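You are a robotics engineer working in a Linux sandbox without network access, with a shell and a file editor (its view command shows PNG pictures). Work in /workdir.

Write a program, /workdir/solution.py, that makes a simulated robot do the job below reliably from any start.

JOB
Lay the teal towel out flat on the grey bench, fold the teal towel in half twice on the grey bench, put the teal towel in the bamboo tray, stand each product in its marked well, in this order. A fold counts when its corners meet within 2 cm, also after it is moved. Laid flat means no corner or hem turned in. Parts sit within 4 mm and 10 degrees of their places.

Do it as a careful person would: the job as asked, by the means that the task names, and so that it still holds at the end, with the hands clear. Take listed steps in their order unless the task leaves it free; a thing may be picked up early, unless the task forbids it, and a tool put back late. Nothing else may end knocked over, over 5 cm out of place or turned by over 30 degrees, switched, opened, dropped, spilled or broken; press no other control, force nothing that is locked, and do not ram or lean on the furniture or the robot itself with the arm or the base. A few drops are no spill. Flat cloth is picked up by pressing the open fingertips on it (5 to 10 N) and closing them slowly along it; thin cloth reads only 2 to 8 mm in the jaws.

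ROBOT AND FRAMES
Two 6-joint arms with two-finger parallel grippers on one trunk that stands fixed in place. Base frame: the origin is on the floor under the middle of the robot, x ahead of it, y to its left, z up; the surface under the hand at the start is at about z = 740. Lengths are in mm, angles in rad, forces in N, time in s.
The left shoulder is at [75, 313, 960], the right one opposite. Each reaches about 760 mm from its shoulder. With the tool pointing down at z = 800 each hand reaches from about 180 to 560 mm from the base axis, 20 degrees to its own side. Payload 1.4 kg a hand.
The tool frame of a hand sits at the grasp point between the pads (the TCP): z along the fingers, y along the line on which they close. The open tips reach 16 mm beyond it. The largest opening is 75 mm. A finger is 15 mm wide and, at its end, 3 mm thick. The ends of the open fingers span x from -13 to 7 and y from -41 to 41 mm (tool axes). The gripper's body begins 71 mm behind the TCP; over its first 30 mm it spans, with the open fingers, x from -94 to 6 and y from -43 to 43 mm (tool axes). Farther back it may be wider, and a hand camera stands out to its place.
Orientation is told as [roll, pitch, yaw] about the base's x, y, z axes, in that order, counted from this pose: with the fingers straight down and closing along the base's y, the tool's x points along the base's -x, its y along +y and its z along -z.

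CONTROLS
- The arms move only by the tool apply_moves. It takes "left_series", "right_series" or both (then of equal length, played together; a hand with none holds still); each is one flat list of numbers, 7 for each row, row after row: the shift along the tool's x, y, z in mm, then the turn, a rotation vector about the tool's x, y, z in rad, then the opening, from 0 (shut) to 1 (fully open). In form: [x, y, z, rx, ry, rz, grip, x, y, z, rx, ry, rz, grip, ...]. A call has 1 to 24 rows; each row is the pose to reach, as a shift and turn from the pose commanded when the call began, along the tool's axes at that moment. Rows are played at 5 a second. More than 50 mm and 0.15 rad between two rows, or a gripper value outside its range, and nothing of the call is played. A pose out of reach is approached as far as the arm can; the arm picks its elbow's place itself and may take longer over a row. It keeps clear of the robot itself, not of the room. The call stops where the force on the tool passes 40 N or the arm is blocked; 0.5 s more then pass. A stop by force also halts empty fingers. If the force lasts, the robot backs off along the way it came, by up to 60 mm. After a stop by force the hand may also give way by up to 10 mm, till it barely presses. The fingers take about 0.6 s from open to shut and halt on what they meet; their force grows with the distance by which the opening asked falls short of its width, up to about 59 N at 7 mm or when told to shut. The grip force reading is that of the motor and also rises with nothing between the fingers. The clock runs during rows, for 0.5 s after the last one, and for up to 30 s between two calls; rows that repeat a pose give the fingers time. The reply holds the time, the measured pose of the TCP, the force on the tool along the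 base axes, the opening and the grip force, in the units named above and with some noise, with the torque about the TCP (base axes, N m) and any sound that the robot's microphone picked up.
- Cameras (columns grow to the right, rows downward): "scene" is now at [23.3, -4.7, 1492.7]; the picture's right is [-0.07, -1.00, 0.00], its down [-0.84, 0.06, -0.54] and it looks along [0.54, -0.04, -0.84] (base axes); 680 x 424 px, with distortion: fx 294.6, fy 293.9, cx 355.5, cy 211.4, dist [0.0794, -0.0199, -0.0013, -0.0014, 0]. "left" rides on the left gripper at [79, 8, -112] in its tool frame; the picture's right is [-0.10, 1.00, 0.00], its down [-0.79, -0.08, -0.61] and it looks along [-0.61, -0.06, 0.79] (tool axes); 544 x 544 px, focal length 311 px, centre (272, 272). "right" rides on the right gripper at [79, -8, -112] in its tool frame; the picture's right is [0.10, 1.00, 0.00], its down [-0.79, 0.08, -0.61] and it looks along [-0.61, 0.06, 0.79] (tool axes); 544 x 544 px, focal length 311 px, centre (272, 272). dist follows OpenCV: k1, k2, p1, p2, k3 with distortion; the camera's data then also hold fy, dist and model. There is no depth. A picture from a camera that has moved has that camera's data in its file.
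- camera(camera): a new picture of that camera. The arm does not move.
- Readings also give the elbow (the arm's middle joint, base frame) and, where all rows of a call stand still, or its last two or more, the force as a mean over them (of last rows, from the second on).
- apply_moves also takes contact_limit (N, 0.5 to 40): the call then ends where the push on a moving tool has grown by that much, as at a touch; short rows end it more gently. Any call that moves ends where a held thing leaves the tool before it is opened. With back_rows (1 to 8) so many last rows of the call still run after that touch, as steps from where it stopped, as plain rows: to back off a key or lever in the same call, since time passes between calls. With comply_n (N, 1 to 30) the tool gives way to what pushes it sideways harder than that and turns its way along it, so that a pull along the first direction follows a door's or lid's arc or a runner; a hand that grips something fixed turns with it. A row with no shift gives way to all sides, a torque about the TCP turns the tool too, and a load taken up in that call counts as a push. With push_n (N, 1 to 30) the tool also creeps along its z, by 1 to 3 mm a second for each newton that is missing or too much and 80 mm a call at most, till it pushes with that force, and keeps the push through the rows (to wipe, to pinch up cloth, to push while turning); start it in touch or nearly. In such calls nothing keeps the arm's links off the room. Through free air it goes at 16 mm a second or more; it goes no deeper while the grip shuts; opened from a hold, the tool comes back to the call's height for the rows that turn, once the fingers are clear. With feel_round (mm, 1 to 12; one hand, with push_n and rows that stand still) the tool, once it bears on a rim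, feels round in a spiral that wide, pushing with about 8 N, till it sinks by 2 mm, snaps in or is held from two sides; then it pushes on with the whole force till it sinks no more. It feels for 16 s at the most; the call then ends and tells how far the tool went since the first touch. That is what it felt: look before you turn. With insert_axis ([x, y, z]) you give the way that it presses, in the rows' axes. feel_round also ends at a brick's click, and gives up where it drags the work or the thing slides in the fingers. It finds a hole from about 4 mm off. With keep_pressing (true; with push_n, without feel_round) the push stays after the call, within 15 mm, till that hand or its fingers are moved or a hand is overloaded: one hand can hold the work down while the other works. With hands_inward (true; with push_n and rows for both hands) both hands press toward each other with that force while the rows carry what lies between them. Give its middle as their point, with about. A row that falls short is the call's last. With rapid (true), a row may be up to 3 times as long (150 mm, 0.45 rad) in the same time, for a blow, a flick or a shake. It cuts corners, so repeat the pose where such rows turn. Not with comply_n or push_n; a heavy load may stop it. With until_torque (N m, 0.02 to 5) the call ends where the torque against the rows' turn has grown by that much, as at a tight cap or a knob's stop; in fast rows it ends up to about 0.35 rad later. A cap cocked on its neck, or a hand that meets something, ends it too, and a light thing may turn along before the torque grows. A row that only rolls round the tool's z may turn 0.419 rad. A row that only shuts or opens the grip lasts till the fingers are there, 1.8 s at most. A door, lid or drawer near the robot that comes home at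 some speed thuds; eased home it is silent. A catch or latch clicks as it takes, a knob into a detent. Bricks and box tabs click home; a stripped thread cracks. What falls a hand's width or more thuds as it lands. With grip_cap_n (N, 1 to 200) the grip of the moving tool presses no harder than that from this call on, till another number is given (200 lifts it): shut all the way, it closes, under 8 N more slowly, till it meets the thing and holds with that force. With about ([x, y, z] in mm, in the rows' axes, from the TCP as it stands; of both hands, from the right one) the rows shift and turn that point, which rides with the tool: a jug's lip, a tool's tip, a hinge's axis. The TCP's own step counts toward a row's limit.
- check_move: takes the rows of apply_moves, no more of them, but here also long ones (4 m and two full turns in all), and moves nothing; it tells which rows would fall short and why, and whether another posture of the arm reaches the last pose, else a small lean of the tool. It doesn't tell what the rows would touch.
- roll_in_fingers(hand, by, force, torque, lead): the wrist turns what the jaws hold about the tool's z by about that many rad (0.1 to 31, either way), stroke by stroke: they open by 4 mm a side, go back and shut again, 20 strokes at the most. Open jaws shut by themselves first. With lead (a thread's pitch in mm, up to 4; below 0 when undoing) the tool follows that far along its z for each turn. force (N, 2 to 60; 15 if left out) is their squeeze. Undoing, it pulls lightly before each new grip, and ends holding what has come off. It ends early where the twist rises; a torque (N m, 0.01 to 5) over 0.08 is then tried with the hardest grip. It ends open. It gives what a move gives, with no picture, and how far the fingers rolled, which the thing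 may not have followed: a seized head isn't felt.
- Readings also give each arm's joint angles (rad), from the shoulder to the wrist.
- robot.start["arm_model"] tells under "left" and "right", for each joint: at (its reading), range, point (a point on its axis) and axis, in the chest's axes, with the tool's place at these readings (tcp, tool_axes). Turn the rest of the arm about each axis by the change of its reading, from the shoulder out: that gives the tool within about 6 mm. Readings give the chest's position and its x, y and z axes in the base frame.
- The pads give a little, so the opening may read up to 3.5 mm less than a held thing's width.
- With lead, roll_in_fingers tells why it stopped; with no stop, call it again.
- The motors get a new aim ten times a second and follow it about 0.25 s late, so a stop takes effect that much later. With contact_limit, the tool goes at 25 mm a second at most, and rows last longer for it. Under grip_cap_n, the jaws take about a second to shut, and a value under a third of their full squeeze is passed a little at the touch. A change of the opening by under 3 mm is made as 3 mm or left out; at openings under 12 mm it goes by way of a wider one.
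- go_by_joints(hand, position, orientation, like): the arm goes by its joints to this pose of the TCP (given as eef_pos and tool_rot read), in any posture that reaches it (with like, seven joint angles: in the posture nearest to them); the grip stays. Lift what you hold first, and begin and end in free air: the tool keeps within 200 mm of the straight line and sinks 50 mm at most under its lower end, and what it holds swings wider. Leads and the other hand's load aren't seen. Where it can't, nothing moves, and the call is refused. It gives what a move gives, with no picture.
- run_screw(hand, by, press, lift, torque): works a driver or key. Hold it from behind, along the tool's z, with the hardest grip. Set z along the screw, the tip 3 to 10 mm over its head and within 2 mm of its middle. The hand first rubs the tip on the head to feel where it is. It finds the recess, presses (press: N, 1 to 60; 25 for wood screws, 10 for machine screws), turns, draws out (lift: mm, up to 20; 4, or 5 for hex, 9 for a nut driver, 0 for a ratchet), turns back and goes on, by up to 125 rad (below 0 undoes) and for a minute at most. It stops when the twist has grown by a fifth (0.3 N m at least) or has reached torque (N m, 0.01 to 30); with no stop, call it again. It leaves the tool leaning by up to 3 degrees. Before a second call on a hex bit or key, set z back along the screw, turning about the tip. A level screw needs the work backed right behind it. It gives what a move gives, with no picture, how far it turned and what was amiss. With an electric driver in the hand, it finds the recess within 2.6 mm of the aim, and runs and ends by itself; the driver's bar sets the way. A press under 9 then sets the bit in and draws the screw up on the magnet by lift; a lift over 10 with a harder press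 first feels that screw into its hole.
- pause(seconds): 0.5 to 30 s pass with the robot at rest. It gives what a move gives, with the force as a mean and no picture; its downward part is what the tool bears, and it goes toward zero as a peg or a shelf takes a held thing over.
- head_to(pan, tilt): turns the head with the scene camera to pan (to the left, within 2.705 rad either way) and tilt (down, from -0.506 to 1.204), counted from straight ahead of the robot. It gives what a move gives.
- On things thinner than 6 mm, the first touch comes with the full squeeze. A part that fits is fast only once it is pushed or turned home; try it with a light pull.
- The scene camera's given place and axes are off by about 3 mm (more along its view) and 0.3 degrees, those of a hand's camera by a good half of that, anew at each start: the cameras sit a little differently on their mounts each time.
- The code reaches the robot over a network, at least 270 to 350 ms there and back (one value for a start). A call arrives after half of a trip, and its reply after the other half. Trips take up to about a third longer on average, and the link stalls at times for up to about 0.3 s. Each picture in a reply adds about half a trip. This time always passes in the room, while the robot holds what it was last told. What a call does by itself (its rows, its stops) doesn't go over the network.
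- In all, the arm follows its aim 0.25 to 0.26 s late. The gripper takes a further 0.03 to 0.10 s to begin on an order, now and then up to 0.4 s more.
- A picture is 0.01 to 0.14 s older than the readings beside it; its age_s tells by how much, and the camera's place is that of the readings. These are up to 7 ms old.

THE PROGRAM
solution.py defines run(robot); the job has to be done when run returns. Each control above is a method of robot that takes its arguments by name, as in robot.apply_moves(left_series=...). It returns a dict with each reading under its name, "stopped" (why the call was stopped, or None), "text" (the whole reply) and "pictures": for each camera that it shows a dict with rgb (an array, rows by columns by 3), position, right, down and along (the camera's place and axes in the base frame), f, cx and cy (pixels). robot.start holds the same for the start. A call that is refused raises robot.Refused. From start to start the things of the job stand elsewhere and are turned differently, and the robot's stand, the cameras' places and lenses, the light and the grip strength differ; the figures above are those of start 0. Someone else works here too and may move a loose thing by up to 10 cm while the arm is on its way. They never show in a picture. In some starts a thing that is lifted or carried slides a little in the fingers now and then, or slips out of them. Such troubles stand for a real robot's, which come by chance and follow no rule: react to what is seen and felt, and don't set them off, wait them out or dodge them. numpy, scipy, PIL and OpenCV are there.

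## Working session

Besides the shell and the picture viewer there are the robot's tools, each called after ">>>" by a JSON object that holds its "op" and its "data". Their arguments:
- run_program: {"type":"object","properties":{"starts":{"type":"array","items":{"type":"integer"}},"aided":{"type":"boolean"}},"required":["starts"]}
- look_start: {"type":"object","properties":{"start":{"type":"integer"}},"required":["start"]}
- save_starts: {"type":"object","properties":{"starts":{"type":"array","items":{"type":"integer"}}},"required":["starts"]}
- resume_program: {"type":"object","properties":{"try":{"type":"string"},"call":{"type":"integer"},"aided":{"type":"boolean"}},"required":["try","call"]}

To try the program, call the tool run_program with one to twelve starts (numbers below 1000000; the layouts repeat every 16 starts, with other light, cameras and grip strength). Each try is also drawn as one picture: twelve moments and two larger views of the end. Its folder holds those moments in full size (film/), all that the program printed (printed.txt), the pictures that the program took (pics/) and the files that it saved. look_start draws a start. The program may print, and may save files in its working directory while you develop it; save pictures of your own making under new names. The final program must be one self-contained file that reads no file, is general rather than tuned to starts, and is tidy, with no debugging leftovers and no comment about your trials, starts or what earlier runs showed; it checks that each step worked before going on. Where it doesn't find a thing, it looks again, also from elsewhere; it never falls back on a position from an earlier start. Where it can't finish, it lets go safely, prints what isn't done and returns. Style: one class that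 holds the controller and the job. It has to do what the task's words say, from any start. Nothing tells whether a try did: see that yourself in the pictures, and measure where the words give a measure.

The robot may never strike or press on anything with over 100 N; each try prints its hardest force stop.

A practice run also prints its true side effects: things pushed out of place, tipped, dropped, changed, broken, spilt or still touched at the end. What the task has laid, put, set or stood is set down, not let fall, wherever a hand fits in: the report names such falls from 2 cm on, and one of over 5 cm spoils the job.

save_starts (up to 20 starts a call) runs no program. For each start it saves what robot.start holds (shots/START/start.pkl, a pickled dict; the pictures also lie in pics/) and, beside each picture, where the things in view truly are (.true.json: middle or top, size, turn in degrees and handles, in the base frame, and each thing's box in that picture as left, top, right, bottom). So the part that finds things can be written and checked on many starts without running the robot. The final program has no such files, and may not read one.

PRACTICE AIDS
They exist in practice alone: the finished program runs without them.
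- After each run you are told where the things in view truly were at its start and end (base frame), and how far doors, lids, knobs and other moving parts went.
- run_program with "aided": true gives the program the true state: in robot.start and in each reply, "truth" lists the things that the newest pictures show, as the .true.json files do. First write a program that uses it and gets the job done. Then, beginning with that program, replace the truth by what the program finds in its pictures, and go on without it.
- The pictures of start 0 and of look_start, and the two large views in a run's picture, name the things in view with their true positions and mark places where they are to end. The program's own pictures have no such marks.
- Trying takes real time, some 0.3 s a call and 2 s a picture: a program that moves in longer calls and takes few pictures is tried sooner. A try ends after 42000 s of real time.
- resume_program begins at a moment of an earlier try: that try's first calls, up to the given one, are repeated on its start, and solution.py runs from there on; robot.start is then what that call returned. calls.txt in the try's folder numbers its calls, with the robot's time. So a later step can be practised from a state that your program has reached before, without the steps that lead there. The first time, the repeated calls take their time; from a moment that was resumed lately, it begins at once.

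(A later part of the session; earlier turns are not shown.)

```bash
cd /workdir && cat src/d_wares.py src/f_wares.py src/g_place.py dev/x14.py
```

```text
    # -------------------------------------------------------------- seeing the products
    # A product's pose is six numbers: its middle, and its axis from foot to cap.

    def likeness(self, view, name, blur):
        """A map of the view's edges (by their doubled angle) and of how much it has the colour of a product's cap."""
        if blur not in view:
            smooth = cv2.GaussianBlur(np.log(view["rgb"] + 0.1).astype("f4"), (0, 0), 0.8)
            smooth += smooth - smooth.mean(2, keepdims=True)  # steps in colour count double
            gx, gy = (cv2.Sobel(smooth, -1, i, 1 - i) / 8 for i in (1, 0))
            tensor = np.dstack([(gx * gx - gy * gy).sum(2), (2 * gx * gy).sum(2)])
            tensor /= (np.linalg.norm(tensor, axis=2, keepdims=True) + 0.02 ** 2) ** 0.8
            view[blur] = cv2.GaussianBlur(tensor * cv2.erode(view["clear"], None)[..., None], (0, 0), blur)
        off = np.linalg.norm(chroma(view["rgb"]) - chroma(SHAPES[name][3]), axis=2)
        colour = view["clear"] * (view["rgb"].max(2) > 0.3) / (1 + (off / 0.2) ** 4)
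        return np.dstack([view[blur], cv2.GaussianBlur(colour, (0, 0), blur)]).astype("f4")

    def product_scores(self, view, likeness, name, poses):
        """How well a view bears out each of these poses of a product."""
        points, directions, faces, inside = product_model(name)
        middles, axes = poses[:, :3], unit(poses[:, 3:])
        towards = unit(view["eye"] - middles)
        across = unit(np.cross(towards, axes))
        frames = np.stack([across, np.cross(axes, across), axes], 1)
        pixels, ahead, within = (project(view, middles[:, None] + own @ frames)
                                 for own in (points, points + 0.5 * directions, inside))
        dx, dy = np.moveaxis(ahead - pixels, -1, 0)
        length = np.hypot(dx, dy) + 1e-6
        edges = sample(likeness, pixels)
        strength = (edges[..., 0] * (dy * dy - dx * dx) - edges[..., 1] * 2 * dx * dy) / length ** 2
        weights = length * (faces * (towards * axes).sum(1, keepdims=True) >= 0)
        return (strength * weights).sum(1) / weights.sum(1) * (0.1 + sample(likeness, within)[..., 2].mean(1))

    def surface(self, points):
        """The height of the caddy or the bench under these points."""
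        caddy = self.things["caddy"]
        own = placed((0, 0, -caddy[2]), points - at_height(caddy, 0))
        return np.where((abs(own[:, :2]) < (100, 65)).all(1), CADDY_TOP, BENCH)

    def product_prior(self, name, poses):
        """How likely these poses of a product are in themselves: it is mostly upright, and never sunk in wood."""
        rise = unit(poses[:, 3:])[:, 2]
        in_well = (rise > 0.995) & (np.linalg.norm(poses[:, :3] - self.seat(name)[:3], axis=1) < 6)
        return np.where(in_well, 1.5 + (name in self.stood),
                        (underside(name, poses) > self.surface(poses[:, :3]) - 8) * (1 + 0.3 * (rise > 0.85)))

    def fit_product(self, views, name, poses, spreads):
        """From these first guesses, the product's pose that fits the views best, and its score in each view. The
        spreads are the sizes of the changes to try, round by round."""
        chance = np.random.default_rng(0)
        for spread in spreads:
            maps = [self.likeness(view, name, max(0.5, spread * (0.3 if view["camera"] == "scene" else 0.9)))
                    for view in views]
            for _ in range(3):
                scores = np.array([self.product_scores(view, likeness, name, poses)
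                                   for view, likeness in zip(views, maps)])
                order = np.argsort(-scores.sum(0) * self.product_prior(name, poses))
                best, score = poses[order[0]], scores[:, order[0]]
                cells = np.round(poses[order[:3000], :3] / (2 * spread))
                poses = poses[order[np.sort(np.unique(cells, axis=0, return_index=True)[1])[:int(6 + 10 * spread)]]]
                changes = chance.normal(0, spread, (len(poses) * 60, 6)) * np.repeat([1, 0.04], 3)
                changes[::3, 3:] = 0
                poses = np.r_[poses, np.tile(poses, (60, 1)) + changes * chance.uniform(0.2, 1, (len(changes), 1))]
        return np.r_[best[:3], unit(best[3:])], score

    def find_product(self, views, name):
        """Search the bench for a product that stands or lies; gives its pose and its score in each view."""
        radius, height = SHAPES[name][:2]
        spots = ground(240, 800, -200, 600, 0, 5).reshape(-1, 3)
        spots[:, 2] = self.surface(spots)
        guesses = np.array([np.c_[spots + middle * UP, np.tile(axis, (len(spots), 1))] for middle, axis in
                            [(6 + height / 2, UP)] + [(3 + radius, heading(angle)) for angle in range(0, 360, 20)]])
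        caps = guesses[..., :3] + (height / 2 - 4) * guesses[..., 3:]
        cues = np.array([sample(self.likeness(view, name, 4), project(view, caps)) for view in views])
        cue = (cues[..., 2] * np.linalg.norm(cues[..., :2], axis=-1) ** 0.5).sum(0)
        guesses = guesses.reshape(-1, 6)[np.argsort(-cue.ravel())[:20000]]
        known = [self.seat(name), self.products.get(name, guesses[0])]
        return self.fit_product(views, name, np.r_[known, guesses], (4, 2.5, 1.2))

    def refine_product(self, view, name, guess, freedom):
        """Fit a product's outline to a view; the rows of freedom are the likely changes of the guessed pose.
        Gives the pose and how well its sides, its foot and its cap match."""
        amounts = np.zeros(len(freedom))
        for span in (6, 4, 3, 2, 2):
            pose = guess + amounts @ freedom
            points, normals, parts = product_outline(name, pose, view["eye"])
            spots = project(view, points)
            push = np.stack([project(view, points + 0.01 * d) - spots for d in np.eye(3)], 1) / 0.01
            across = unit((normals[..., None] * push).sum(1))
            pixels, strength, visible = self.trace(view, spots, across, span)
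            colours = sample(view["rgb"], np.array([pixels - 3 * across, pixels + 3 * across]))
            inside, outside = np.linalg.norm(chroma(colours) - chroma(SHAPES[name][3]), axis=2)
            strength *= (parts != 1) | (inside < outside + 0.12)  # the foot has the cap's colour
            error, push = ((spots - pixels) * across).sum(1), (push * across[:, None]).sum(2)
            jacobian = np.c_[push, push * ((points - pose[:3]) @ pose[3:])[:, None]] @ freedom.T
            weight = (strength > 0) * (1 + (error / (0.5 * span)) ** 2) ** -2 / (0.6 * span) ** 2
            amounts -= np.linalg.solve(np.eye(len(freedom)) + jacobian.T @ (jacobian * weight[:, None]),
                                       amounts + jacobian.T @ (weight * error))
        pose = guess + amounts @ freedom
        matches = np.bincount(parts, np.tanh(4 * strength) / (1 + error ** 2), 3)
        shares = (matches + 1) / (np.bincount(parts, visible, 3) + 3)
        return np.r_[pose[:3], unit(pose[3:])], (shares + 0.05).prod() ** (1 / 3) - 0.05

    def see_product(self, view, name, guess, freedom, reach, cost):
        """The best outline fit from first guesses within reach of this one: across it, along it and in depth.
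        Each mm that a fit lies off the guess costs it so much of its score."""
        ray = unit(guess[:3] - view["eye"])
        across = unit(np.cross(guess[3:], ray))
        axes = np.c_[[across, np.cross(ray, across), ray], np.zeros((3, 3))]
        fits = [self.refine_product(view, name, guess + shift @ axes, freedom)
                for shift in product(*(range(-size, size + 1, 4) for size in reach))]
        return max(((pose, score - cost * np.linalg.norm(pose - guess)) for pose, score in fits), key=lambda f: f[1])

    def hide_products(self, view, before=None):
        """Leave out the parts of a view that the products cover: all of them, or those that stand before one."""
        rim = np.array([heading(angle) for angle in range(0, 360, 30)])
        distances = {name: np.linalg.norm((pose[:3] - view["eye"])[:2]) for name, pose in self.products.items()}
        for name, pose in self.products.items():
            radius, height = SHAPES[name][:2]
            points = np.r_[(radius + 2) * rim - height / 2 * UP, (radius + 2) * rim + (height / 2 + 2) * UP]
            points = pose[:3] + points @ swing(UP, pose[3:]).T
            ahead = ((points - view["eye"]) @ view["axes"][:, 2]).min() > 10
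            if ahead and distances[name] < distances.get(before, np.inf):
                cv2.fillConvexPoly(view["clear"], cv2.convexHull(project(view, points).astype("i4")), 0)

    def see_caddy(self, view):
        """Fit the caddy to a close view, in which the products hide a part of it. Tells whether it was found."""
        start, clear = self.things["caddy"], view["clear"].copy()
        self.hide_products(view)
        for shift in sorted(product(range(-12, 13, 6), repeat=2), key=np.linalg.norm):
            self.things["caddy"], view["slack"] = start + [*shift, 0], np.zeros(6)
            self.aim_camera(view)
            if self.fit([view], ["caddy"], (8, 8, 5, 3, 2), slack=3)[0] > 0.6:
                break
            self.things["caddy"] = start
        view["clear"] = clear
        return self.things["caddy"] is not start

    # -------------------------------------------------------------- planning for the products

    def seat(self, name):
        """The pose of a product that stands in its well."""
        return np.r_[placed(self.things["caddy"], (*WELLS[name][:2], WELL_FLOOR + SHAPES[name][1] / 2)), UP]

    def seated(self, name):
        off = self.products[name] - self.seat(name)
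        return np.hypot(*off[:2]) < 7 and off[2] < 8 and np.linalg.norm(off[3:]) < 0.15

    def grasp(self, name, pose, spin, tilt):
        """The hand's pose on a product, tilted against the product's axis and spun about it."""
        radius, height = SHAPES[name][:2]
        towards = bearing(pose[3:] if pose[5] < 0.7 else pose[:3] - arm_base("left"))
        R = swing(UP, pose[3:]) @ facing(towards + spin, tilt)
        p = pose[:3] + (max(32, height - 30) - height / 2) * pose[3:]
        lowest = p[2] + (hand_balls(2 * radius + 18)[:12, :3] @ R[2]).min()
        return p + max(0, max(BENCH, underside(name, pose)) + 4 - lowest) * UP, R

    def clearances(self, name, pose, tilts, others):
        """For each tilt and spin of the hand on a product: how clear it is of each of the other (name, pose) and,
        last, of the furniture and the arm's own limits. Beyond 15 mm the plainer grasp is the better one."""
        table = np.full((len(tilts), len(SPINS), len(others) + 1), -99.0)
        balls = hand_balls(2 * SHAPES[name][0] + 18)
        caddy = self.things["caddy"]
        for (i, tilt), (k, spin) in product(enumerate(tilts), enumerate(SPINS)):
            p, R = self.grasp(name, pose, spin, tilt)
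            if arm_joints("left", p, R)[3] < -8 or abs(R[2, 1]) > np.hypot(*pose[3:5]) * pose[5] + 0.05:
                continue
            points = balls[:, :3] @ R.T + p
            outside = abs(placed((0, 0, -caddy[2]), points - at_height(caddy, BENCH))) - (100, 65, CADDY_TOP - BENCH)
            distances = []
            for other, other_pose in others:
                along = (points - other_pose[:3]) @ other_pose[3:]
                across = np.linalg.norm(points - other_pose[:3] - along[:, None] * other_pose[3:], axis=1)
                distances.append(np.hypot((abs(along) - SHAPES[other][1] / 2).clip(0),
                                          (across - SHAPES[other][0]).clip(0)) + 99 * (other == name))
            distances.append(np.minimum(np.linalg.norm(outside.clip(0), axis=1), points[:, 2] - BENCH - 8)
                             + 15 * (np.arange(len(balls)) < 24))  # the fingers' ends have to get close
            clear = (np.array(distances) - balls[:, 3]).min(1)
            table[i, k] = np.minimum(clear, min(15, 1.5 * self.room("left", p, R))) - (1 - R[0, 0] ** 2) - abs(tilt) / 30
        return table

    def plan(self, names):
        """The next of these products to take, in the order that keeps the hand clearest to the end: that clearance,
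        the product, and the grasp's spin and tilt."""
        others = [(name, pose) for name in SHAPES for pose in (self.products[name], self.seat(name))]
        tables = {name: [self.clearances(name, pose, TILTS, others) for pose in (self.products[name], self.seat(name))]
                  for name in names}

        @cache
        def best(waiting):
            there = [*((name in names and name not in waiting) == bool(i % 2) for i, (name, _) in enumerate(others)), True]
            options = []
            for name in waiting:
                pick, place = (table[..., there].min(2) for table in tables[name])
                clear = np.minimum(pick.max(1), place.max(1))
                rest = best(waiting - {name})[0] if len(waiting) > 1 else 0
                options.append((np.exp(-clear.max() / 4) + rest, clear.max(), name,
                                SPINS[pick[clear.argmax()].argmax()], TILTS[clear.argmax()]))
            return min(options)

        return best(frozenset(names))[1:]

    def destination(self, name, tilt, direct):
        """The pose in which a product held at this tilt is put down, the hand's orientation there, and whether that
        is directly in its well. If not, it is a free spot from which the product can be taken anew."""
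        def clear(pose, tilts):
            return self.clearances(name, pose, tilts, list(self.products.items())).min(2)

        radius, height = SHAPES[name][:2]
        pose = self.seat(name)
        direct = direct and clear(pose, [tilt]).max() > TIGHT - 3
        if not direct:
            spot = max(((x, self.lane + y) for x in (380, 450) for y in (70, 10)), key=lambda spot: min(
                120, *(np.linalg.norm(other[:2] - spot) for other in self.products.values())))
            onward = clear(pose, TILTS).max(1)
            poses = [np.r_[spot, BENCH + radius, heading(angle)] for angle in range(0, 360, 30)]
            pose = max([np.r_[spot, BENCH + height / 2, UP]] + poses, key=lambda pose: min(
                clear(pose, [tilt]).max(), np.minimum(clear(pose, TILTS).max(1), onward).max()))
        return pose, self.grasp(name, pose, SPINS[clear(pose, [tilt]).argmax()], tilt)[1], direct

    # -------------------------------------------------------------- handling the products

    def view_from(self, target, index):
        """The left hand camera's picture of a target from one of three sides."""
        far = np.linalg.norm((target - arm_base("left"))[:2]) > 480
        self.travel({"left": self.viewpoint("left", target, *(FAR_VIEWS if far else NEAR_VIEWS)[index])}, opening=OPEN)
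        return self.look("left")

    def search(self, views, name):
        """Find a product, adding views of it till enough of them agree, or of other parts of the bench."""
        places = [(420, 420), (420, 130), (620, 420), (400, -80), (620, 0), (300, 300)]
        aimed = 0
        while True:
            pose, scores = self.find_product(views, name)
            agreeing = (scores[1:] > 0.12).sum()
            if agreeing >= 2 - (name in self.stood) + (pose[5] < 0.99) or aimed == 5 or not places:
                return pose, scores
            likely = agreeing or aimed < 1 + 2 * (name in self.stood)
            views.append(self.view_from(pose[:3] if likely else at_height(places.pop(0), CADDY_TOP), aimed % 3))
            aimed += bool(likely)

    def survey_products(self):
        """Find the caddy and the products, each product in two pictures of the left hand's camera if possible."""
        views = [self.survey(["caddy"])]
        loose = [self.products[name] if self.products else self.find_product(views, name)[0]
                 for name in SHAPES if name not in self.stood]
        if loose:
            views += [self.view_from(np.median(loose, 0)[:3], i) for i in range(3)]
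        for i in range(3):
            views.append(self.view_from(at_height(self.things["caddy"], CADDY_TOP), i))
            if self.products:
                self.see_caddy(views[-1])
        if not self.products:
            self.robot.p('RECAL', self.fit(views, FURNITURE, (14, 8, 5, 3, 2, 2), ["left"]).round(2).tolist())
        for name in SHAPES:
            pose, scores = self.search(views, name)
            self.products[name] = righted(pose)
            self.stood.discard(name)
            if self.seated(name) and scores[1:].max() > 0.12:
                self.stood.add(name)
            self.robot.found(name, pose, scores)

    def lower(self, point, goal, tolerance):
        """Bring a point that rides with the left hand down to a goal. Friction holds the joints back alike whenever
        they arrive from above, so each correction is a new descent. Tells whether nothing was in the way."""
        for _ in range(5):
            p, R = self.pose("left")
            error = goal - p - R @ point
            if np.linalg.norm(error * [1, 1, 0.25]) < tolerance:
                break
            if np.linalg.norm(self.aim("left")[0] - p) > 18 or not self.move(
                    {"left": [self.aim("left", error + 18 * UP), self.aim("left", error)]}, step=10):
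                return False
        return True

    def sight(self, name, reach):
        """Correct the pose of the product that is about to be taken. Tells whether it is there and leans as thought."""
        view, guess = self.look("left"), self.products[name]
        self.hide_products(view, name)
        freedom = np.diag([5, 5, 1.5 + 3.5 * guess[5], 0.1, 0.1, 0.02])
        pose, score = self.see_product(view, name, guess, freedom[:3 if guess[5] == 1 else 6], (reach, reach, 4), 0.011)
        if score < 0.45 and reach > 4:  # it may lean more than it seemed to
            near = guess + np.random.default_rng(0).normal(size=(3000, 6)) @ freedom * 1.2
            other = self.refine_product(view, name, self.fit_product([view], name, near, (2.5, 1.2))[0], freedom)
            if other[1] > max(0.5, score + 0.15):
                pose, score = other
        self.robot.p('SIGHT', name, pose - guess, round(score, 2))
        if score > 0.27:
            self.products[name] = righted(pose)
        return score > 0.27 and np.linalg.norm(pose[3:] - guess[3:]) < 0.15

    def grips(self, name):
        """Whether the fingers are shut on the product's body."""
        return self.holds("left") and abs(self.gap("left") + 1.2 - 2 * SHAPES[name][0]) < 3

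    def pick(self, name, spin, tilt):
        """Take a product and lift it. Gives its pose in the tool's frame, or None if the hand stays empty."""
        radius, height = SHAPES[name][:2]
        p, R = self.grasp(name, self.products[name], spin, tilt)
        above = self.products[name][2] + max(radius, height / 2 * self.products[name][5]) - p[2] + 25
        if not self.travel({"left": (p + above * UP, R)}, opening=2 * radius + 18):
            return None
        if not self.sight(name, 12) or self.seated(name):
            return None
        p, R = self.grasp(name, self.products[name], spin, tilt)
        self.move({"left": [(p + (above - 4) * UP, R)]}, rest=0)
        for check in (True, False):
            if not self.lower(np.zeros(3), p, 1.8) or check and not self.sight(name, 4):
                return None
            p = self.grasp(name, self.products[name], spin, tilt)[0]
        self.play({"left": [(*self.aim("left"), 0)] * 4}, grip_cap_n=GRIP)
        held = in_tool(self.pose("left"), self.products[name]) * [1, 0, 1, 1, 0, 1]
        self.taken_at = self.aim("left")
        if self.grips(name):
            self.shift(["left"], 60 * UP, step=12)
        if self.grips(name):
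            return held
        self.set_down(self.taken_at)
        return None

    def set_down(self, pose):
        """Lower the left hand towards a pose till what it holds comes to rest, and let go."""
        if self.holds("left"):
            p, R = pose
            if np.linalg.norm((self.aim("left")[0] - p)[:2]) > 8:
                self.travel({"left": (p + 65 * UP, R)}, step=30)
            while p[2] - 10 < self.aim("left")[0][2] > self.pose("left")[0][2] - 9:
                if not self.shift(["left"], -6 * UP, step=3):
                    break
        self.set_opening(["left"], min(OPEN, self.gap("left") + 19))

    def see_held(self, view, name, held):
        """How a product lies in the fingers now, in the tool's frame; it may have slid or swung in them."""
        p, R = view["tool"]
        self.products[name] = in_base((p, R), held)
        self.hide_products(view, name)
        fits = [(self.products[name], 0.33)]
        for angle in (0, 0.12, -0.12, 0.25, -0.25):
            guess = in_base((p, turn(angle * R[:, 1]) @ R), held)
            pivot = np.r_[np.cross(R[:, 1], guess[:3] - p), np.cross(R[:, 1], guess[3:])]
            freedom = np.r_[np.c_[R.T * [[4], [1.5], [4]], np.zeros((3, 3))], [pivot * (0.05 if angle else 0.015)],
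                            [np.r_[0, 0, 0, R[:, 1] * 0.03]]]
            pose, score = self.see_product(view, name, guess, freedom, (0, 20, 8), 0.005)
            fits.append((pose, score - 0.8 * np.linalg.norm(pose[3:] @ R - held[3:])))
        self.products[name], score = max(fits, key=lambda fit: fit[1])
        self.robot.p('HELD', in_tool((p, R), self.products[name]) - held, round(score, 2))
        return in_tool((p, R), self.products[name])

    def approach(self, name, held, aside):
        """Bring the held product to just above its well, by the camera. Gives its pose in the tool's frame and the
        point that its foot is aimed at, or None for that if something has changed and it has to begin again."""
        for above in (20, 3):
            view = self.look("left")
            before, held = held, self.see_held(view, name, held)
            if not self.see_caddy(view):
                self.survey(["caddy"])
                return held, None
            if np.linalg.norm(held[3:] - before[3:]) > 0.06:
                return held, None
            if above == 3 and np.linalg.norm(held - before) < 3:
                held = (held + before) / 2
            foot = held[:3] - SHAPES[name][1] / 2 * held[3:]
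            (p, R), (seen_p, seen_R) = self.pose("left"), view["tool"]
            well = at_height(self.seat(name), CADDY_TOP)
            self.robot.note(name, seen_p + seen_R @ foot - well, seen_R @ held[3:], held, 0, view["slack"])
            well += p + R @ foot - seen_p - seen_R @ foot + placed((0, 0, bearing(-R[:, 0])), (*aside, 0))
            if not self.lower(foot, well + above * UP, 0.6 if above == 3 else 2.5):
                return held, None
        return held, well

    def place(self, name, held):
        """Stand the held product in its well, or else set it down elsewhere. Tells whether it is in the well."""
        for aside in NUDGES + (None,):
            pose, R, direct = self.destination(name, np.degrees(np.arctan2(-held[3], -held[5])), bool(aside))
            R = swing(R @ held[3:], pose[3:]) @ R
            if not direct:
                self.taken_at = pose[:3] - R @ held[:3], R
                break
            self.travel({"left": (pose[:3] - R @ held[:3] + 58 * UP, R)}, step=30)
            if not self.grips(name):
                break
            held, well = self.approach(name, held, aside)
            if well is not None:
                self.robot.note(name)
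                self.shift(["left"], -20 * UP, step=3)
                depth = well[2] - underside(name, in_base(self.pose("left"), held))
                self.robot.p('DEPTH', depth)
                if depth > 8 and self.grips(name):
                    self.set_opening(["left"], 2 * SHAPES[name][0] + 18)
                    self.products[name] = self.seat(name)
                    self.stood.add(name)
                    return True
        self.set_down(self.taken_at)
        self.products[name] = in_base(self.taken_at, held)
        return False

    def stand(self, waiting):
        """Take one of the waiting products to its well. Gives its name, and whether all is still as it was seen."""
        clear, name, spin, tilt = self.plan(waiting)
        if clear < TIGHT:
            table = self.clearances(name, self.products[name], ANY_TILTS, list(self.products.items())).min(2)
            clear, tilt, spin = table.max(), ANY_TILTS[table.max(1).argmax()], SPINS[table.max(0).argmax()]
        self.robot.p('PLAN', name, clear, spin, tilt)
        if clear < TIGHT - 10:
            return name, False
        axis = self.products[name][3:]
        held = self.pick(name, spin, tilt)
        known = np.linalg.norm(self.products[name][3:] - axis) > 0.15 if held is None else self.place(name, held)
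        self.shift(["left"], 70 * UP, step=15)
        self.robot.done(name, tilt, known)
        return name, known

    def stand_products(self):
        """Stand every product in its well."""
        tries, known = dict.fromkeys(SHAPES, 0), False
        while True:
            if not known or len(self.stood) == len(SHAPES):
                self.survey_products()
            missing = [name for name in SHAPES if name not in self.stood]
            if not missing:
                return
            if min(tries[name] for name in missing) >= 8:
                raise Unfinished("not in its well: " + ", ".join(missing))
            name, known = self.stand([name for name in missing if tries[name] < min(map(tries.get, missing)) + 3])
            tries[name] += 1

SHOW_TOWEL=False
def tru(s,name):
    t=next(t for k,t in s.truth.items() if 'small '+name in k); c=s.truth['facial caddy']
    return np.array(t['centre'])-placed([*c['centre'][:2],c['yaw']],(*WELLS[name][:2],CADDY_TOP+SHAPES[name][1]/2)),t['tilt']
def hooks(j,s):
    def note(name,off=None,axis=None,held=None,share=None,slack=None):
        t,tilt=tru(s,name)
        if off is None: s.p('PLUNGE',t,tilt); s.__dict__['tries']=s.__dict__.get('tries',0)+1; return
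        mid=off+SHAPES[name][1]/2*(axis-UP)
        s.p('NOTE',name,'foot',off,'true',t,'ERR',mid-t,'tilt',round(np.degrees(np.arccos(min(1,axis[2]))),1),tilt,'held',held[:3],round(share,2),slack[:3],np.degrees(slack[3:]),j.things['caddy'])
    def found(name,pose,scores):
        t=next(t for k,t in s.truth.items() if 'small '+name in k)
        s.p('FOUND',name,pose[:3]-t['centre'],round(np.degrees(np.arccos(pose[5]))),t['tilt'],scores.round(2).tolist())
    def done(name,tilt,ok):
        t,a=tru(s,name); good=abs(t[2]+14)<2 and a<5
        print(name[:2],s.__dict__.pop('tries',0),*([] if ok and good else [ok,t.round(),a]),end='|'); s.mark('done '+name)
        if j.reading['clock']>700: raise RuntimeError('long')
    s.__dict__.update(note=note,found=found,done=done)
def main(j,s):
    hooks(j,s)
    if not STATE:
        s.p('cal',j.calibrate().round(2).tolist(),j.things); j.lane=j.find_lane(j.overlook()); s.mark('cal')
    j.stand_products(); j.park(); print('END',int(j.reading['clock']))
```

```bash
cd /workdir && for d in runs/06[1-7]_*; do echo "$d: $(head -c 420 $d/printed.txt | tr '\n' ' ')"; done
```

```text
runs/061_start0: VAR 4 4 | 1.0 183 | f1 [[15,-5],[-26,13]] | turned [[16,-5],[-26,14]] | f2 [[17,-4],[6,-13],[2,-22]] 23 | stroked [[18,-3],[8,-11],[5,-23]] 23 | tray [[19,-13],[13,-13],[11,-21]] 23 | 
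runs/061_start1: VAR 12 8 | 0.97 399 | f1 [[15,-10],[-31,13]] | turned [[17,-8],[-29,12]] | f2 [[17,-7],[-26,-16],[-15,-27]] 43 | stroked [[17,-7],[6,-19],[-10,-33]] 37 | tray [[23,-19],[19,-25],[-2,-25]] 31 | 
runs/061_start10: VAR 12 8 | 1.0 132 | f1 [[23,-11],[-2,29]] | turned [[23,-11],[-2,28]] | f2 [[25,-8],[9,-7],[6,-20]] 26 | stroked [[25,-7],[11,-8],[7,-25]] 26 | tray [[25,-29],[15,-29],[9,-41]] 42 | 
runs/061_start12: VAR 8 8 | 0.98 97 | f1 [[20,-14],[-26,5]] | turned [[19,-15],[-25,4]] | f2 [[22,-13],[16,-20],[16,-20]] 26 | stroked [[22,-13],[16,-19],[20,-23]] 30 | tray [[27,-22],[23,-32],[26,-35]] 43 | 
runs/061_start2: VAR 4 4 | 0.96 103 | f1 [[17,-31],[-26,10]] | turned [[17,-32],[-26,9]] | f2 [[18,-33],[-4,-7],[3,-12]] 37 | stroked [[21,-36],[6,-8],[15,-21]] 41 | tray [[20,-44],[7,-17],[14,-26]] 48 | 
runs/061_start3: VAR 12 8 | 0.98 116 | nofold f1 [[21,-10],[-31,12]] | turned [[21,-10],[-31,12]] | f2 [[19,-13],[41,293],[0,309]] 322 | 
runs/061_start4: VAR 8 2 | 1.0 117 | f1 [[18,-9],[-23,13]] | turned [[17,-9],[-24,14]] | f2 [[20,-8],[13,-12],[14,-30]] 33 | stroked [[20,-7],[15,-10],[17,-38]] 41 | tray [[23,-32],[21,-33],[22,-49]] 53 | 
runs/061_start5: VAR 8 2 | 0.97 283 | f1 [[7,-3],[-24,-13]] | turned [[7,-4],[-23,-15]] | f2 [[6,-4],[-5,-22],[-11,-10]] 22 | stroked [[5,-5],[-7,-21],[-13,-18]] 22 | tray [[9,-20],[-2,-38],[-14,-28]] 37 | 
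runs/061_start6: VAR 12 8 | 1.0 105 | f1 [[17,-12],[-28,19]] | turned [[17,-13],[-28,18]] | nofold f2 [[17,-11],[20,-15],[-51,-29]] 72 | stroked [[18,-11],[21,-13],[-92,-104]] 145 | tray [[27,-7],[60,-54],[32,-66]] 80 | 
runs/061_start7: VAR 4 4 | 0.95 108 | f1 [[10,-10],[-20,8]] | turned [[9,-11],[-17,7]] | f2 [[13,-7],[2,-10],[3,-17]] 17 | stroked [[14,-6],[3,-9],[6,-18]] 18 | tray [[15,-21],[7,-22],[8,-29]] 29 | 
runs/061_start8: VAR 12 8 | 1.0 104 | f1 [[21,-14],[-27,21]] | turned [[21,-14],[-26,21]] | f2 [[20,-11],[-3,-11],[2,-29]] 28 | stroked [[22,-10],[2,-8],[7,-33]] 33 | tray [[24,-25],[7,-23],[8,-40]] 41 | 
runs/061_start9: VAR 4 4 | 0.99 99 | f1 [[6,-36],[-27,4]] | turned [[6,-36],[-27,4]] | f2 [[76,13],[24,295],[9,306]] 306 | 
runs/062_start16: 1.0 119 | f1 [[6,-2],[-8,6]] | turned [[5,-3],[-7,6]] | f2 [[8,-2],[13,-3],[-10,-14]] 26 | stroked [[9,-3],[13,-1],[-7,2]] 20 | tray [[10,-4],[15,1],[-5,12]] 23 | 
runs/062_start17: 0.98 106 | f1 [[6,-4],[-5,4]] | turned [[6,-3],[-5,5]] | f2 [[8,-1],[8,3],[-15,-10]] 26 | stroked [[8,-2],[10,2],[-11,9]] 22 | tray [[6,-23],[9,-19],[-12,-7]] 24 | 
runs/062_start18: 0.98 99 | f1 [[-2,-3],[-13,0]] | turned [[-3,-2],[-11,-1]] | f2 [[0,-2],[-2,-4],[-24,5]] 25 | stroked [[1,-1],[2,-3],[-21,14]] 28 | tray [[1,-1],[2,0],[-26,20]] 34 | 
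runs/062_start19: EXC Unfinished("the towel won't lie flat") 
runs/062_start20: 1.0 102 | f1 [[8,-3],[-8,7]] | turned [[8,-3],[-6,7]] | f2 [[9,-2],[6,-6],[-15,-11]] 26 | stroked [[8,-3],[8,-4],[-13,7]] 23 | tray [[7,-6],[8,-5],[-14,8]] 24 | 
runs/062_start21: 0.97 87 | f1 [[6,1],[-6,3]] | turned [[6,1],[-6,3]] | f2 [[6,3],[10,3],[-4,-2]] 14 | stroked [[5,3],[10,3],[-3,8]] 13 | tray [[6,1],[11,2],[-8,10]] 21 | 
runs/062_start22: 0.99 107 | f1 [[10,1],[-9,13]] | turned [[8,1],[-11,14]] | f2 [[8,1],[4,1],[-6,-13]] 20 | stroked [[8,1],[6,5],[-5,8]] 14 | tray [[6,-7],[6,-3],[-9,1]] 17 | 
runs/062_start25: 1.0 108 | f1 [[5,-9],[-13,3]] | turned [[5,-8],[-12,3]] | f2 [[6,-3],[-6,-13],[-175,-128]] 219 | stroked [[7,-2],[1,1],[-179,-135]] 228 | tray [[2,-10],[-3,-3],[-182,-123]] 220 | 
runs/062_start27: 0.98 110 | f1 [[3,-1],[-10,-3]] | turned [[3,1],[-10,-2]] | f2 [[4,3],[9,-5],[-2,-10]] 13 | stroked [[4,2],[10,-4],[-2,2]] 13 | tray [[4,-10],[12,-14],[-1,-8]] 18 | 
runs/062_start29: 0.97 88 | f1 [[3,-9],[-2,4]] | turned [[2,-8],[-3,2]] | f2 [[4,-8],[2,-5],[-17,-6]] 21 | stroked [[4,-7],[4,-1],[-17,11]] 28 | tray [[5,-19],[7,-16],[-13,2]] 27 | 
runs/062_start30: 1.0 104 | f1 [[5,-1],[-10,10]] | turned [[5,0],[-8,10]] | f2 [[6,1],[10,-5],[-7,-12]] 18 | stroked [[6,1],[12,-4],[-2,2]] 15 | tray [[6,0],[13,-1],[-5,7]] 20 | 
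runs/062_start31: 0.97 91 | f1 [[9,-57],[-6,-84]] | turned [[10,-3],[-7,-87]] | nofold f2 [[12,8],[-67,-101],[-19,-7]] 134 | stroked [[11,8],[-75,-97],[-22,12]] 135 | tray [[11,2],[-77,-97],[-36,3]] 132 | 
runs/063_start64: EXC Unfinished("the towel won't lie flat") 
runs/063_start65: 1.0 125 | f1 [[10,-3],[-12,3]] | f2 [[10,-1],[-4,-6],[-15,-20]] 31 | stroked [[11,-2],[-1,-3],[-7,-8]] 18 | slid [[11,-2],[-1,-2],[-7,-8]] 19 | tray [[11,-1],[2,0],[-5,-1]] 15 | 310 1.0 551 | f1 [[9,-3],[-10,10]] | f2 [[10,-1],[9,-13],[-1,-22]] 23 | stroked [[10,-2],[15,-11],[7,-16]] 18 | slid [[10,-2],[16,-11],[8,-16]] 19 | tray [[11,-4],[19,-11],[8,-14]] 21 | 
runs/063_start66: 0.99 131 | f1 [[-1,-23],[-12,4]] | f2 [[2,-16],[-17,4],[-26,2]] 33 | stroked [[6,-13],[-11,6],[-20,10]] 33 | slid [[6,-13],[-10,6],[-19,10]] 33 | tray [[7,-33],[-4,-17],[-14,-13]] 33 | 311 0.99 558 | f1 [[4,-3],[-7,1]] | f2 [[3,-2],[2,-10],[-30,-14]] 35 | stroked [[3,-1],[3,-8],[-14,-6]] 18 | slid [[3,-1],[4,-7],[-14,-6]] 18 | tray [[11,-10],[10,-9],[-12,-5]] 23 | 
runs/063_start67: 0.98 354 | f1 [[7,-9],[-14,10]] | f2 [[11,-6],[-2,0],[-9,-14]] 21 | stroked [[12,-7],[3,-1],[-1,-4]] 14 | slid [[11,-7],[2,0],[-3,-3]] 15 | tray [[13,-21],[5,-13],[-2,-13]] 25 | 544 EXC RuntimeError('long') 
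runs/063_start68: 0.99 195 | f1 [[7,-7],[-14,1]] | f2 [[6,-6],[-7,-1],[-16,-5]] 22 | stroked [[7,-8],[-6,-1],[-9,-1]] 17 | slid [[7,-8],[-6,-2],[-9,-2]] 16 | tray [[9,-26],[-1,-22],[-8,-19]] 27 | 381 EXC RuntimeError('long') 
runs/063_start70: 0.99 122 | f1 [[9,-7],[-13,13]] | f2 [[9,-5],[6,-12],[-10,-9]] 19 | stroked [[10,-4],[7,-10],[-8,0]] 18 | slid [[9,-4],[8,-9],[-8,0]] 18 | tray [[14,-22],[16,-26],[-1,-17]] 30 | 310 0.98 635 | f1 [[10,-2],[-14,2]] | f2 [[7,-2],[-1,-7],[-15,-12]] 24 | stroked [[6,-3],[32,-5],[6,10]] 32 | slid [[7,-3],[32,-4],[7,10]] 31 | tray [[22,-35],[50,-33],[28,-26]] 59 | 
runs/063_start72: 0.98 287 | f1 [[13,-5],[-18,7]] | f2 [[14,-4],[-2,-9],[-10,-19]] 28 | stroked [[13,-5],[1,-7],[-3,-13]] 17 | slid [[13,-4],[1,-8],[-2,-13]] 17 | tray [[13,-4],[6,-9],[-2,-11]] 16 | 468 EXC RuntimeError('long') 
runs/063_start73: EXC Unfinished("the towel won't lie flat") 
runs/063_start74: 0.99 101 | f1 [[-5,-16],[-11,-6]] | f2 [[0,-7],[-5,-4],[-15,0]] 16 | stroked [[3,-6],[-1,-3],[-7,3]] 13 | slid [[3,-6],[-1,-3],[-8,1]] 12 | tray [[5,-22],[3,-19],[-8,-11]] 23 | 301 EXC RuntimeError('long') 
runs/063_start76: 1.0 98 | f1 [[7,-3],[-14,6]] | f2 [[7,-3],[4,-15],[-4,-23]] 22 | stroked [[9,-3],[14,-14],[6,-16]] 20 | slid [[9,-2],[14,-13],[5,-15]] 19 | tray [[12,-13],[20,-18],[6,-16]] 26 | 286 EXC RuntimeError('long') 
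runs/063_start77: 1.0 110 | f1 [[2,-12],[-11,6]] | f2 [[4,-10],[-6,4],[-17,-7]] 21 | stroked [[7,-8],[-2,3],[-11,2]] 20 | slid [[7,-9],[-3,3],[-12,1]] 21 | tray [[11,-18],[5,-14],[-4,-11]] 21 | 296 0.99 370 | f1 [[3,-2],[-9,-2]] | nofold f2 [[1,-2],[-304,-1],[-312,-1]] 313 | 
runs/063_start79: 0.99 111 | f1 [[9,0],[-11,11]] | f2 [[7,3],[5,0],[-9,-6]] 18 | stroked [[5,2],[6,1],[-6,2]] 12 | slid [[6,3],[6,2],[-5,1]] 11 | tray [[11,-12],[13,-11],[-1,-5]] 17 | 293 EXC RuntimeError('long') 
runs/064_start80: spread 88 ok | NEAR 96 11/3/5/6 | FAR 97 ok | s 100 ok | NEAR 98 ok | FAR 97 ok | s 100 ok | 
runs/064_start81: spread 89 ok | NEAR 89 ok | FAR 97 ok | s 100 ok | NEAR 97 ok | FAR 99 3/4/9/4 | s 101 ok | 
runs/064_start83: spread 93 8/3/2/13 | NEAR 95 4/3/1/37 | FAR 97 ok | s 100 ok | NEAR 99 ok | FAR 98 ok | s 101 ok | 
runs/064_start84: spread 87 ok | NEAR 98 ok | FAR 98 ok | s 101 ok | NEAR 97 ok | FAR 98 ok | s 101 ok | 
runs/064_start87: spread 88 ok | NEAR 89 ok | FAR 98 ok | s 100 ok | NEAR 98 ok | FAR 96 ok | s 100 ok | 
runs/064_start89: spread 87 ok | NEAR 97 3/9/8/4 | FAR 97 4/10/5/5 | s 100 ok | NEAR 98 ok | FAR 98 3/9/9/6 | s 100 3/10/9/4 | 
runs/064_start92: spread 91 ok | NEAR 99 ok | FAR 99 ok | s 101 4/3/9/4 | NEAR 99 ok | FAR 98 ok | s 101 ok | 
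runs/064_start93: spread 90 ok | NEAR 100 ok | FAR 98 ok | s 101 ok | NEAR 98 ok | FAR 98 ok | s 101 ok | 
runs/065_start68: pinched 8.6 [337,-91,749] [235,0,745] [0,0,0] risen 8.4 [337,-93,773] [236,-1,745] [0,0,1] 790 8.1 [336,-89,789] [237,-4,745] [-1,0,1] (110, 815) 8.1 [338,-319,817] [247,-245,743] [-1,1,4] (60, 811) 8.1 [350,-366,812] [255,-274,744] [-10,-8,-5] (20, 808) 8.1 [359,-405,809] [259,-310,764] [-14,-17,-13] (-5, 806) 8.1 [365,-430,807] [269,-342,759] [-10,-10,-5] (-25, 805) 8.1 [370,-449,806] [275,-355,749] [-13,-13,-8] (-
runs/066_start68: risen 8.6 [237,5,745] [[-1,0],[-1,-1],[2,-2]] (110, 815) 8.4 [243,-242,743] [[-1,-5],[-1,-3],[1,-2]] (60, 811) 8.4 [245,-280,743] [[2,-10],[1,-6],[3,-4]] (20, 808) 8.4 [250,-313,762] [[3,-12],[1,-14],[4,-11]] (-25, 805) 8.4 [266,-361,751] [[2,-11],[0,-10],[4,-5]] (-45, 765, 28) 8.4 [266,-370,752] [[2,-12],[0,-14],[4,-12]] end 55.0 [265,-369,751] [[3,-13],[1,-14],[5,-12]] 
runs/067_start100: 33 91 99 f1 [[10,16],[-10,16]] m21 m4| [[8,16],[4,17],[-110,-115]] 177 m112|AGAIN 212 44 65 31 80 81 EXC RuntimeError('long') 
runs/067_start101: 33 90 97 f1 [[5,13],[-16,17]] m23 m4| [[4,16],[9,14],[-124,-120]] 190 m117|AGAIN 219 33 34 33 89 EXC RuntimeError('long') 
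runs/067_start102: 33 78 85 87 97 99 f1 [[3,-14],[-15,1]] m17 m12| [[7,-9],[2,0],[-9,-2]] 17 m22| [[8,-9],[4,-2],[-9,3]] 21 m26| [[8,-10],[5,-2],[-7,3]] 19 m18|AGAIN 375 41 71 80 EXC RuntimeError('long') 
runs/067_start103: 33 81 98 99 f1 [[-6,15],[-9,6]] m11 m17| [[-3,17],[3,4],[-17,-1]] 23 m24| [[-1,17],[5,7],[-8,13]] 17 m18| [[-1,17],[6,10],[-8,12]] 17 m20|TRAY [[1,5],[8,-4],[-14,-2]] 23 m24|AGAIN 372 47 95 98 99 96 EXC RuntimeError('long') 
runs/067_start104: 33 89 98 f1 [[5,3],[-11,13]] m19 m4| [[8,8],[21,1],[-94,-92]] 148 m88|AGAIN 213 55 74 82 78 79 79 79 75 EXC RuntimeError('long') 
runs/067_start105: 33 42 48 27 35 40 34 71 41 EXC RuntimeError('long') 
runs/067_start109: 34 90 97 f1 [[5,2],[-12,6]] m10 m6| [[7,4],[9,11],[-23,14]] 32 m38| [[7,5],[11,11],[-12,15]] 23 m30|AGAIN 272 38 63 86 98 100 f1 [[10,-9],[-11,4]] m12 m17|AGAIN 552 EXC RuntimeError('long') 
runs/067_start111: 33 91 98 f1 [[5,12],[-10,9]] m14 m4| [[5,18],[7,16],[-85,-101]] 149 m101|AGAIN 220 47 58 35 60 65 EXC RuntimeError('long') 
runs/067_start96: 33 94 99 f1 [[7,17],[-11,10]] m16 m5|AGAIN 168 47 45 98 f1 [[-3,1],[1,-38]] m43AGAIN 348 53 49 81 98 100 EXC RuntimeError('long') 
runs/067_start97: 33 86 89 90 91 99 f1 [[4,-47],[-8,-82]] m69AGAIN 221 48 38 38 65 45 62 EXC RuntimeError('long') 
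runs/067_start98: 33 96 f1 [[8,-3],[-12,4]] m13 m16| [[8,0],[-4,7],[-14,-4]] 23 m27| [[8,-1],[0,6],[-10,6]] 19 m22|TRAY [[12,-21],[9,-16],[-2,-15]] 24 m29|AGAIN 326 41 80 81 81 EXC RuntimeError('long') 
runs/067_start99: 33 93 98 f1 [[5,8],[-13,14]] m21 m6| [[7,9],[11,16],[-128,-100]] 181 m107|AGAIN 221 31 42 40 36 36 79 EXC RuntimeError('long') 
```

```bash
cd /workdir && diff src_bak_64/e_cloth.py src/e_cloth.py | head -220; diff src_bak_64/a_head.py src/a_head.py; ls runs/067_start96; cat runs/067_start96/printed.txt
```

```text
183c183,184
<             near, far = (area > 0.6 and free[i] and free[(i + 1) % 4] and 265 < sides[i] < 335 for i in (3, 1))
---
>             near, far = (bool(area > least and free[i] and free[i - 3] and 265 < sides[i] < 335)
>                          for i, least in ((3, 0.45), (1, 0.6)))
193,194c194,195
<             if far and (not near or lifts % 3 == 2):
<                 self.redrape(quad)
---
>             if (near or far) and lifts % 4 < 3:
>                 self.redrape(quad, far and (not near or lifts % 2 == 1))
197c198
<                 corners = [free[0]] * bool(near) + corners[:3] + [(quad.mean(0), 30, 0)]
---
>                 corners = [free[0]] * near + corners[:3] + [(quad.mean(0), 30, 0)]
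233c234,235
<             poses = {hand: self.eased(hand, *spot(hand, 0)) for hand in empty}
---
>             poses = self.station({hand: spot(hand, 0) for hand in grips})
>             poses = {hand: poses[hand] for hand in empty}
236d237
<             self.robot.p('SWEEP', {hand: sweep(hand, *pose)[1] for hand, pose in poses.items()})
248c249
<         """Fold the far edge onto the near one. Tells whether the hands held it all the way."""
---
>         """Fold the far edge onto the near one."""
254,255c255
<             self.let_go()
<             return False
---
>             return self.let_go()
270d269
<         held = True
274d272
<                 held = False
287d284
<         return held
289,296c286,297
<     def slide(self, hand, start, end):
<         """Press the open fingers on the folded towel and slide it over the bench; start and end are (point, yaw)."""
<         self.travel(self.station({hand: (start[0] + 45 * UP, facing(start[1]))}), opening=OPEN)
<         self.press({hand: (start[0], facing(start[1]))}, OPEN, 9)
<         z = self.aim(hand)[0][2] - TIP
<         self.carry([{hand: (at_height(start[0] + share * (end[0] - start[0]), z),
<                             facing(start[1] + share * (end[1] - start[1])))} for share in (0.25, 0.5, 0.75, 1)], step=12)
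<         self.rise([hand], 60)
---
>     def slide(self, middle, goal, angle):
>         """Press the open fingers on the middle of the folded towel, turn it by an angle and slide it to a goal. The
>         hand goes a little beyond both, as the arm and the cloth give."""
>         way = at_height(goal, 0) - at_height(middle, 0)
>         way, angle = way + unit(way) * min(12, np.linalg.norm(way)), angle + np.clip(angle / 2, -13, 13)
>         R = facing(35 - angle / 2)
>         if self.travel(self.station({"right": (middle + 45 * UP, R)}), opening=OPEN):
>             self.press({"right": (middle, R)}, OPEN, 9)
>             start = at_height(middle, self.aim("right")[0][2] - TIP)
>             self.carry([{"right": (start + share ** 2 * way, turn(np.radians(share * angle) * UP) @ R)}
>                         for share in (0.25, 0.5, 0.75, 1)], step=12)
>             self.rise(["right"], 60)
315,326c316,323
<         if holding is None:
<             self.let_go(["right"])
<             return False
<         tray = self.things["tray"]
<         yaw = (tray[2] + 45) % 90 - 45
< 
<         def station(back, z, lean=20):
<             return {"right": (at_height(tray, z) + back * heading(yaw + 90) + (holding["right"][0] - 78) * heading(yaw),
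<                               leaning(facing(yaw), yaw + 90, lean))}
< 
<         held = self.drape([{"right": (at_height(self.tips("right"), 790), leaning(facing(bearing(across)), bearing(along), 25))},
<                            station(110, 815), station(-25, 805), station(-45, 765, 28)], step=12)
---
>         if holding:
>             tray = self.things["tray"]
>             yaw = squared(tray[2])
>             middle = at_height(tray, 0) + (holding["right"][0] - TOWEL / 4) * heading(yaw)
>             way = [(at_height(self.tips("right"), 790), leaning(facing(bearing(across)), bearing(along), 25))]
>             way += [(middle + back * heading(yaw + 90) + z * UP, leaning(facing(yaw), yaw + 90, lean))
>                     for back, z, lean in ((110, 815, 20), (-25, 805, 20), (-45, 765, 28))]
>             self.drape([{"right": spot} for spot in way], step=12)
328d324
<         return held
6a7
> from contextlib import suppress
38,39c39,43
< # The first fold is laid a little askew, as the outer layer loses that much on its longer way round the second.
< FOLDS = {1: {"right": (30, -10), "left": (31, 7)}, 2: {"right": (28, -1), "left": (28, -12)}}
---
> # The first fold is laid a little askew, as the outer layer loses that much on its longer way round the second,
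> # and a little over, as the lowest layer falls behind when the stack is drawn into the tray.
> FOLDS = {1: {"right": (17, -9), "left": (30, 6)}, 2: {"right": (25, -1), "left": (25, -14)}}
> NEAT = 22.5         # corners that meet within 2 cm look at most this far apart, with the cloth's thickness
> ATTEMPTS = 5
108a113,117
> 
> 
> def squared(angle):
>     """The angle from the nearest of the base's axes."""
>     return (angle + 45) % 90 - 45
calls.txt
film
film.png
log.pkl
out.txt
pics
printed.txt
solution.py
states.pkl
33 94 99 f1 [[7,17],[-11,10]] m16 m5|AGAIN 168 47 45 98 f1 [[-3,1],[1,-38]] m43AGAIN 348 53 49 81 98 100 EXC RuntimeError('long')
```

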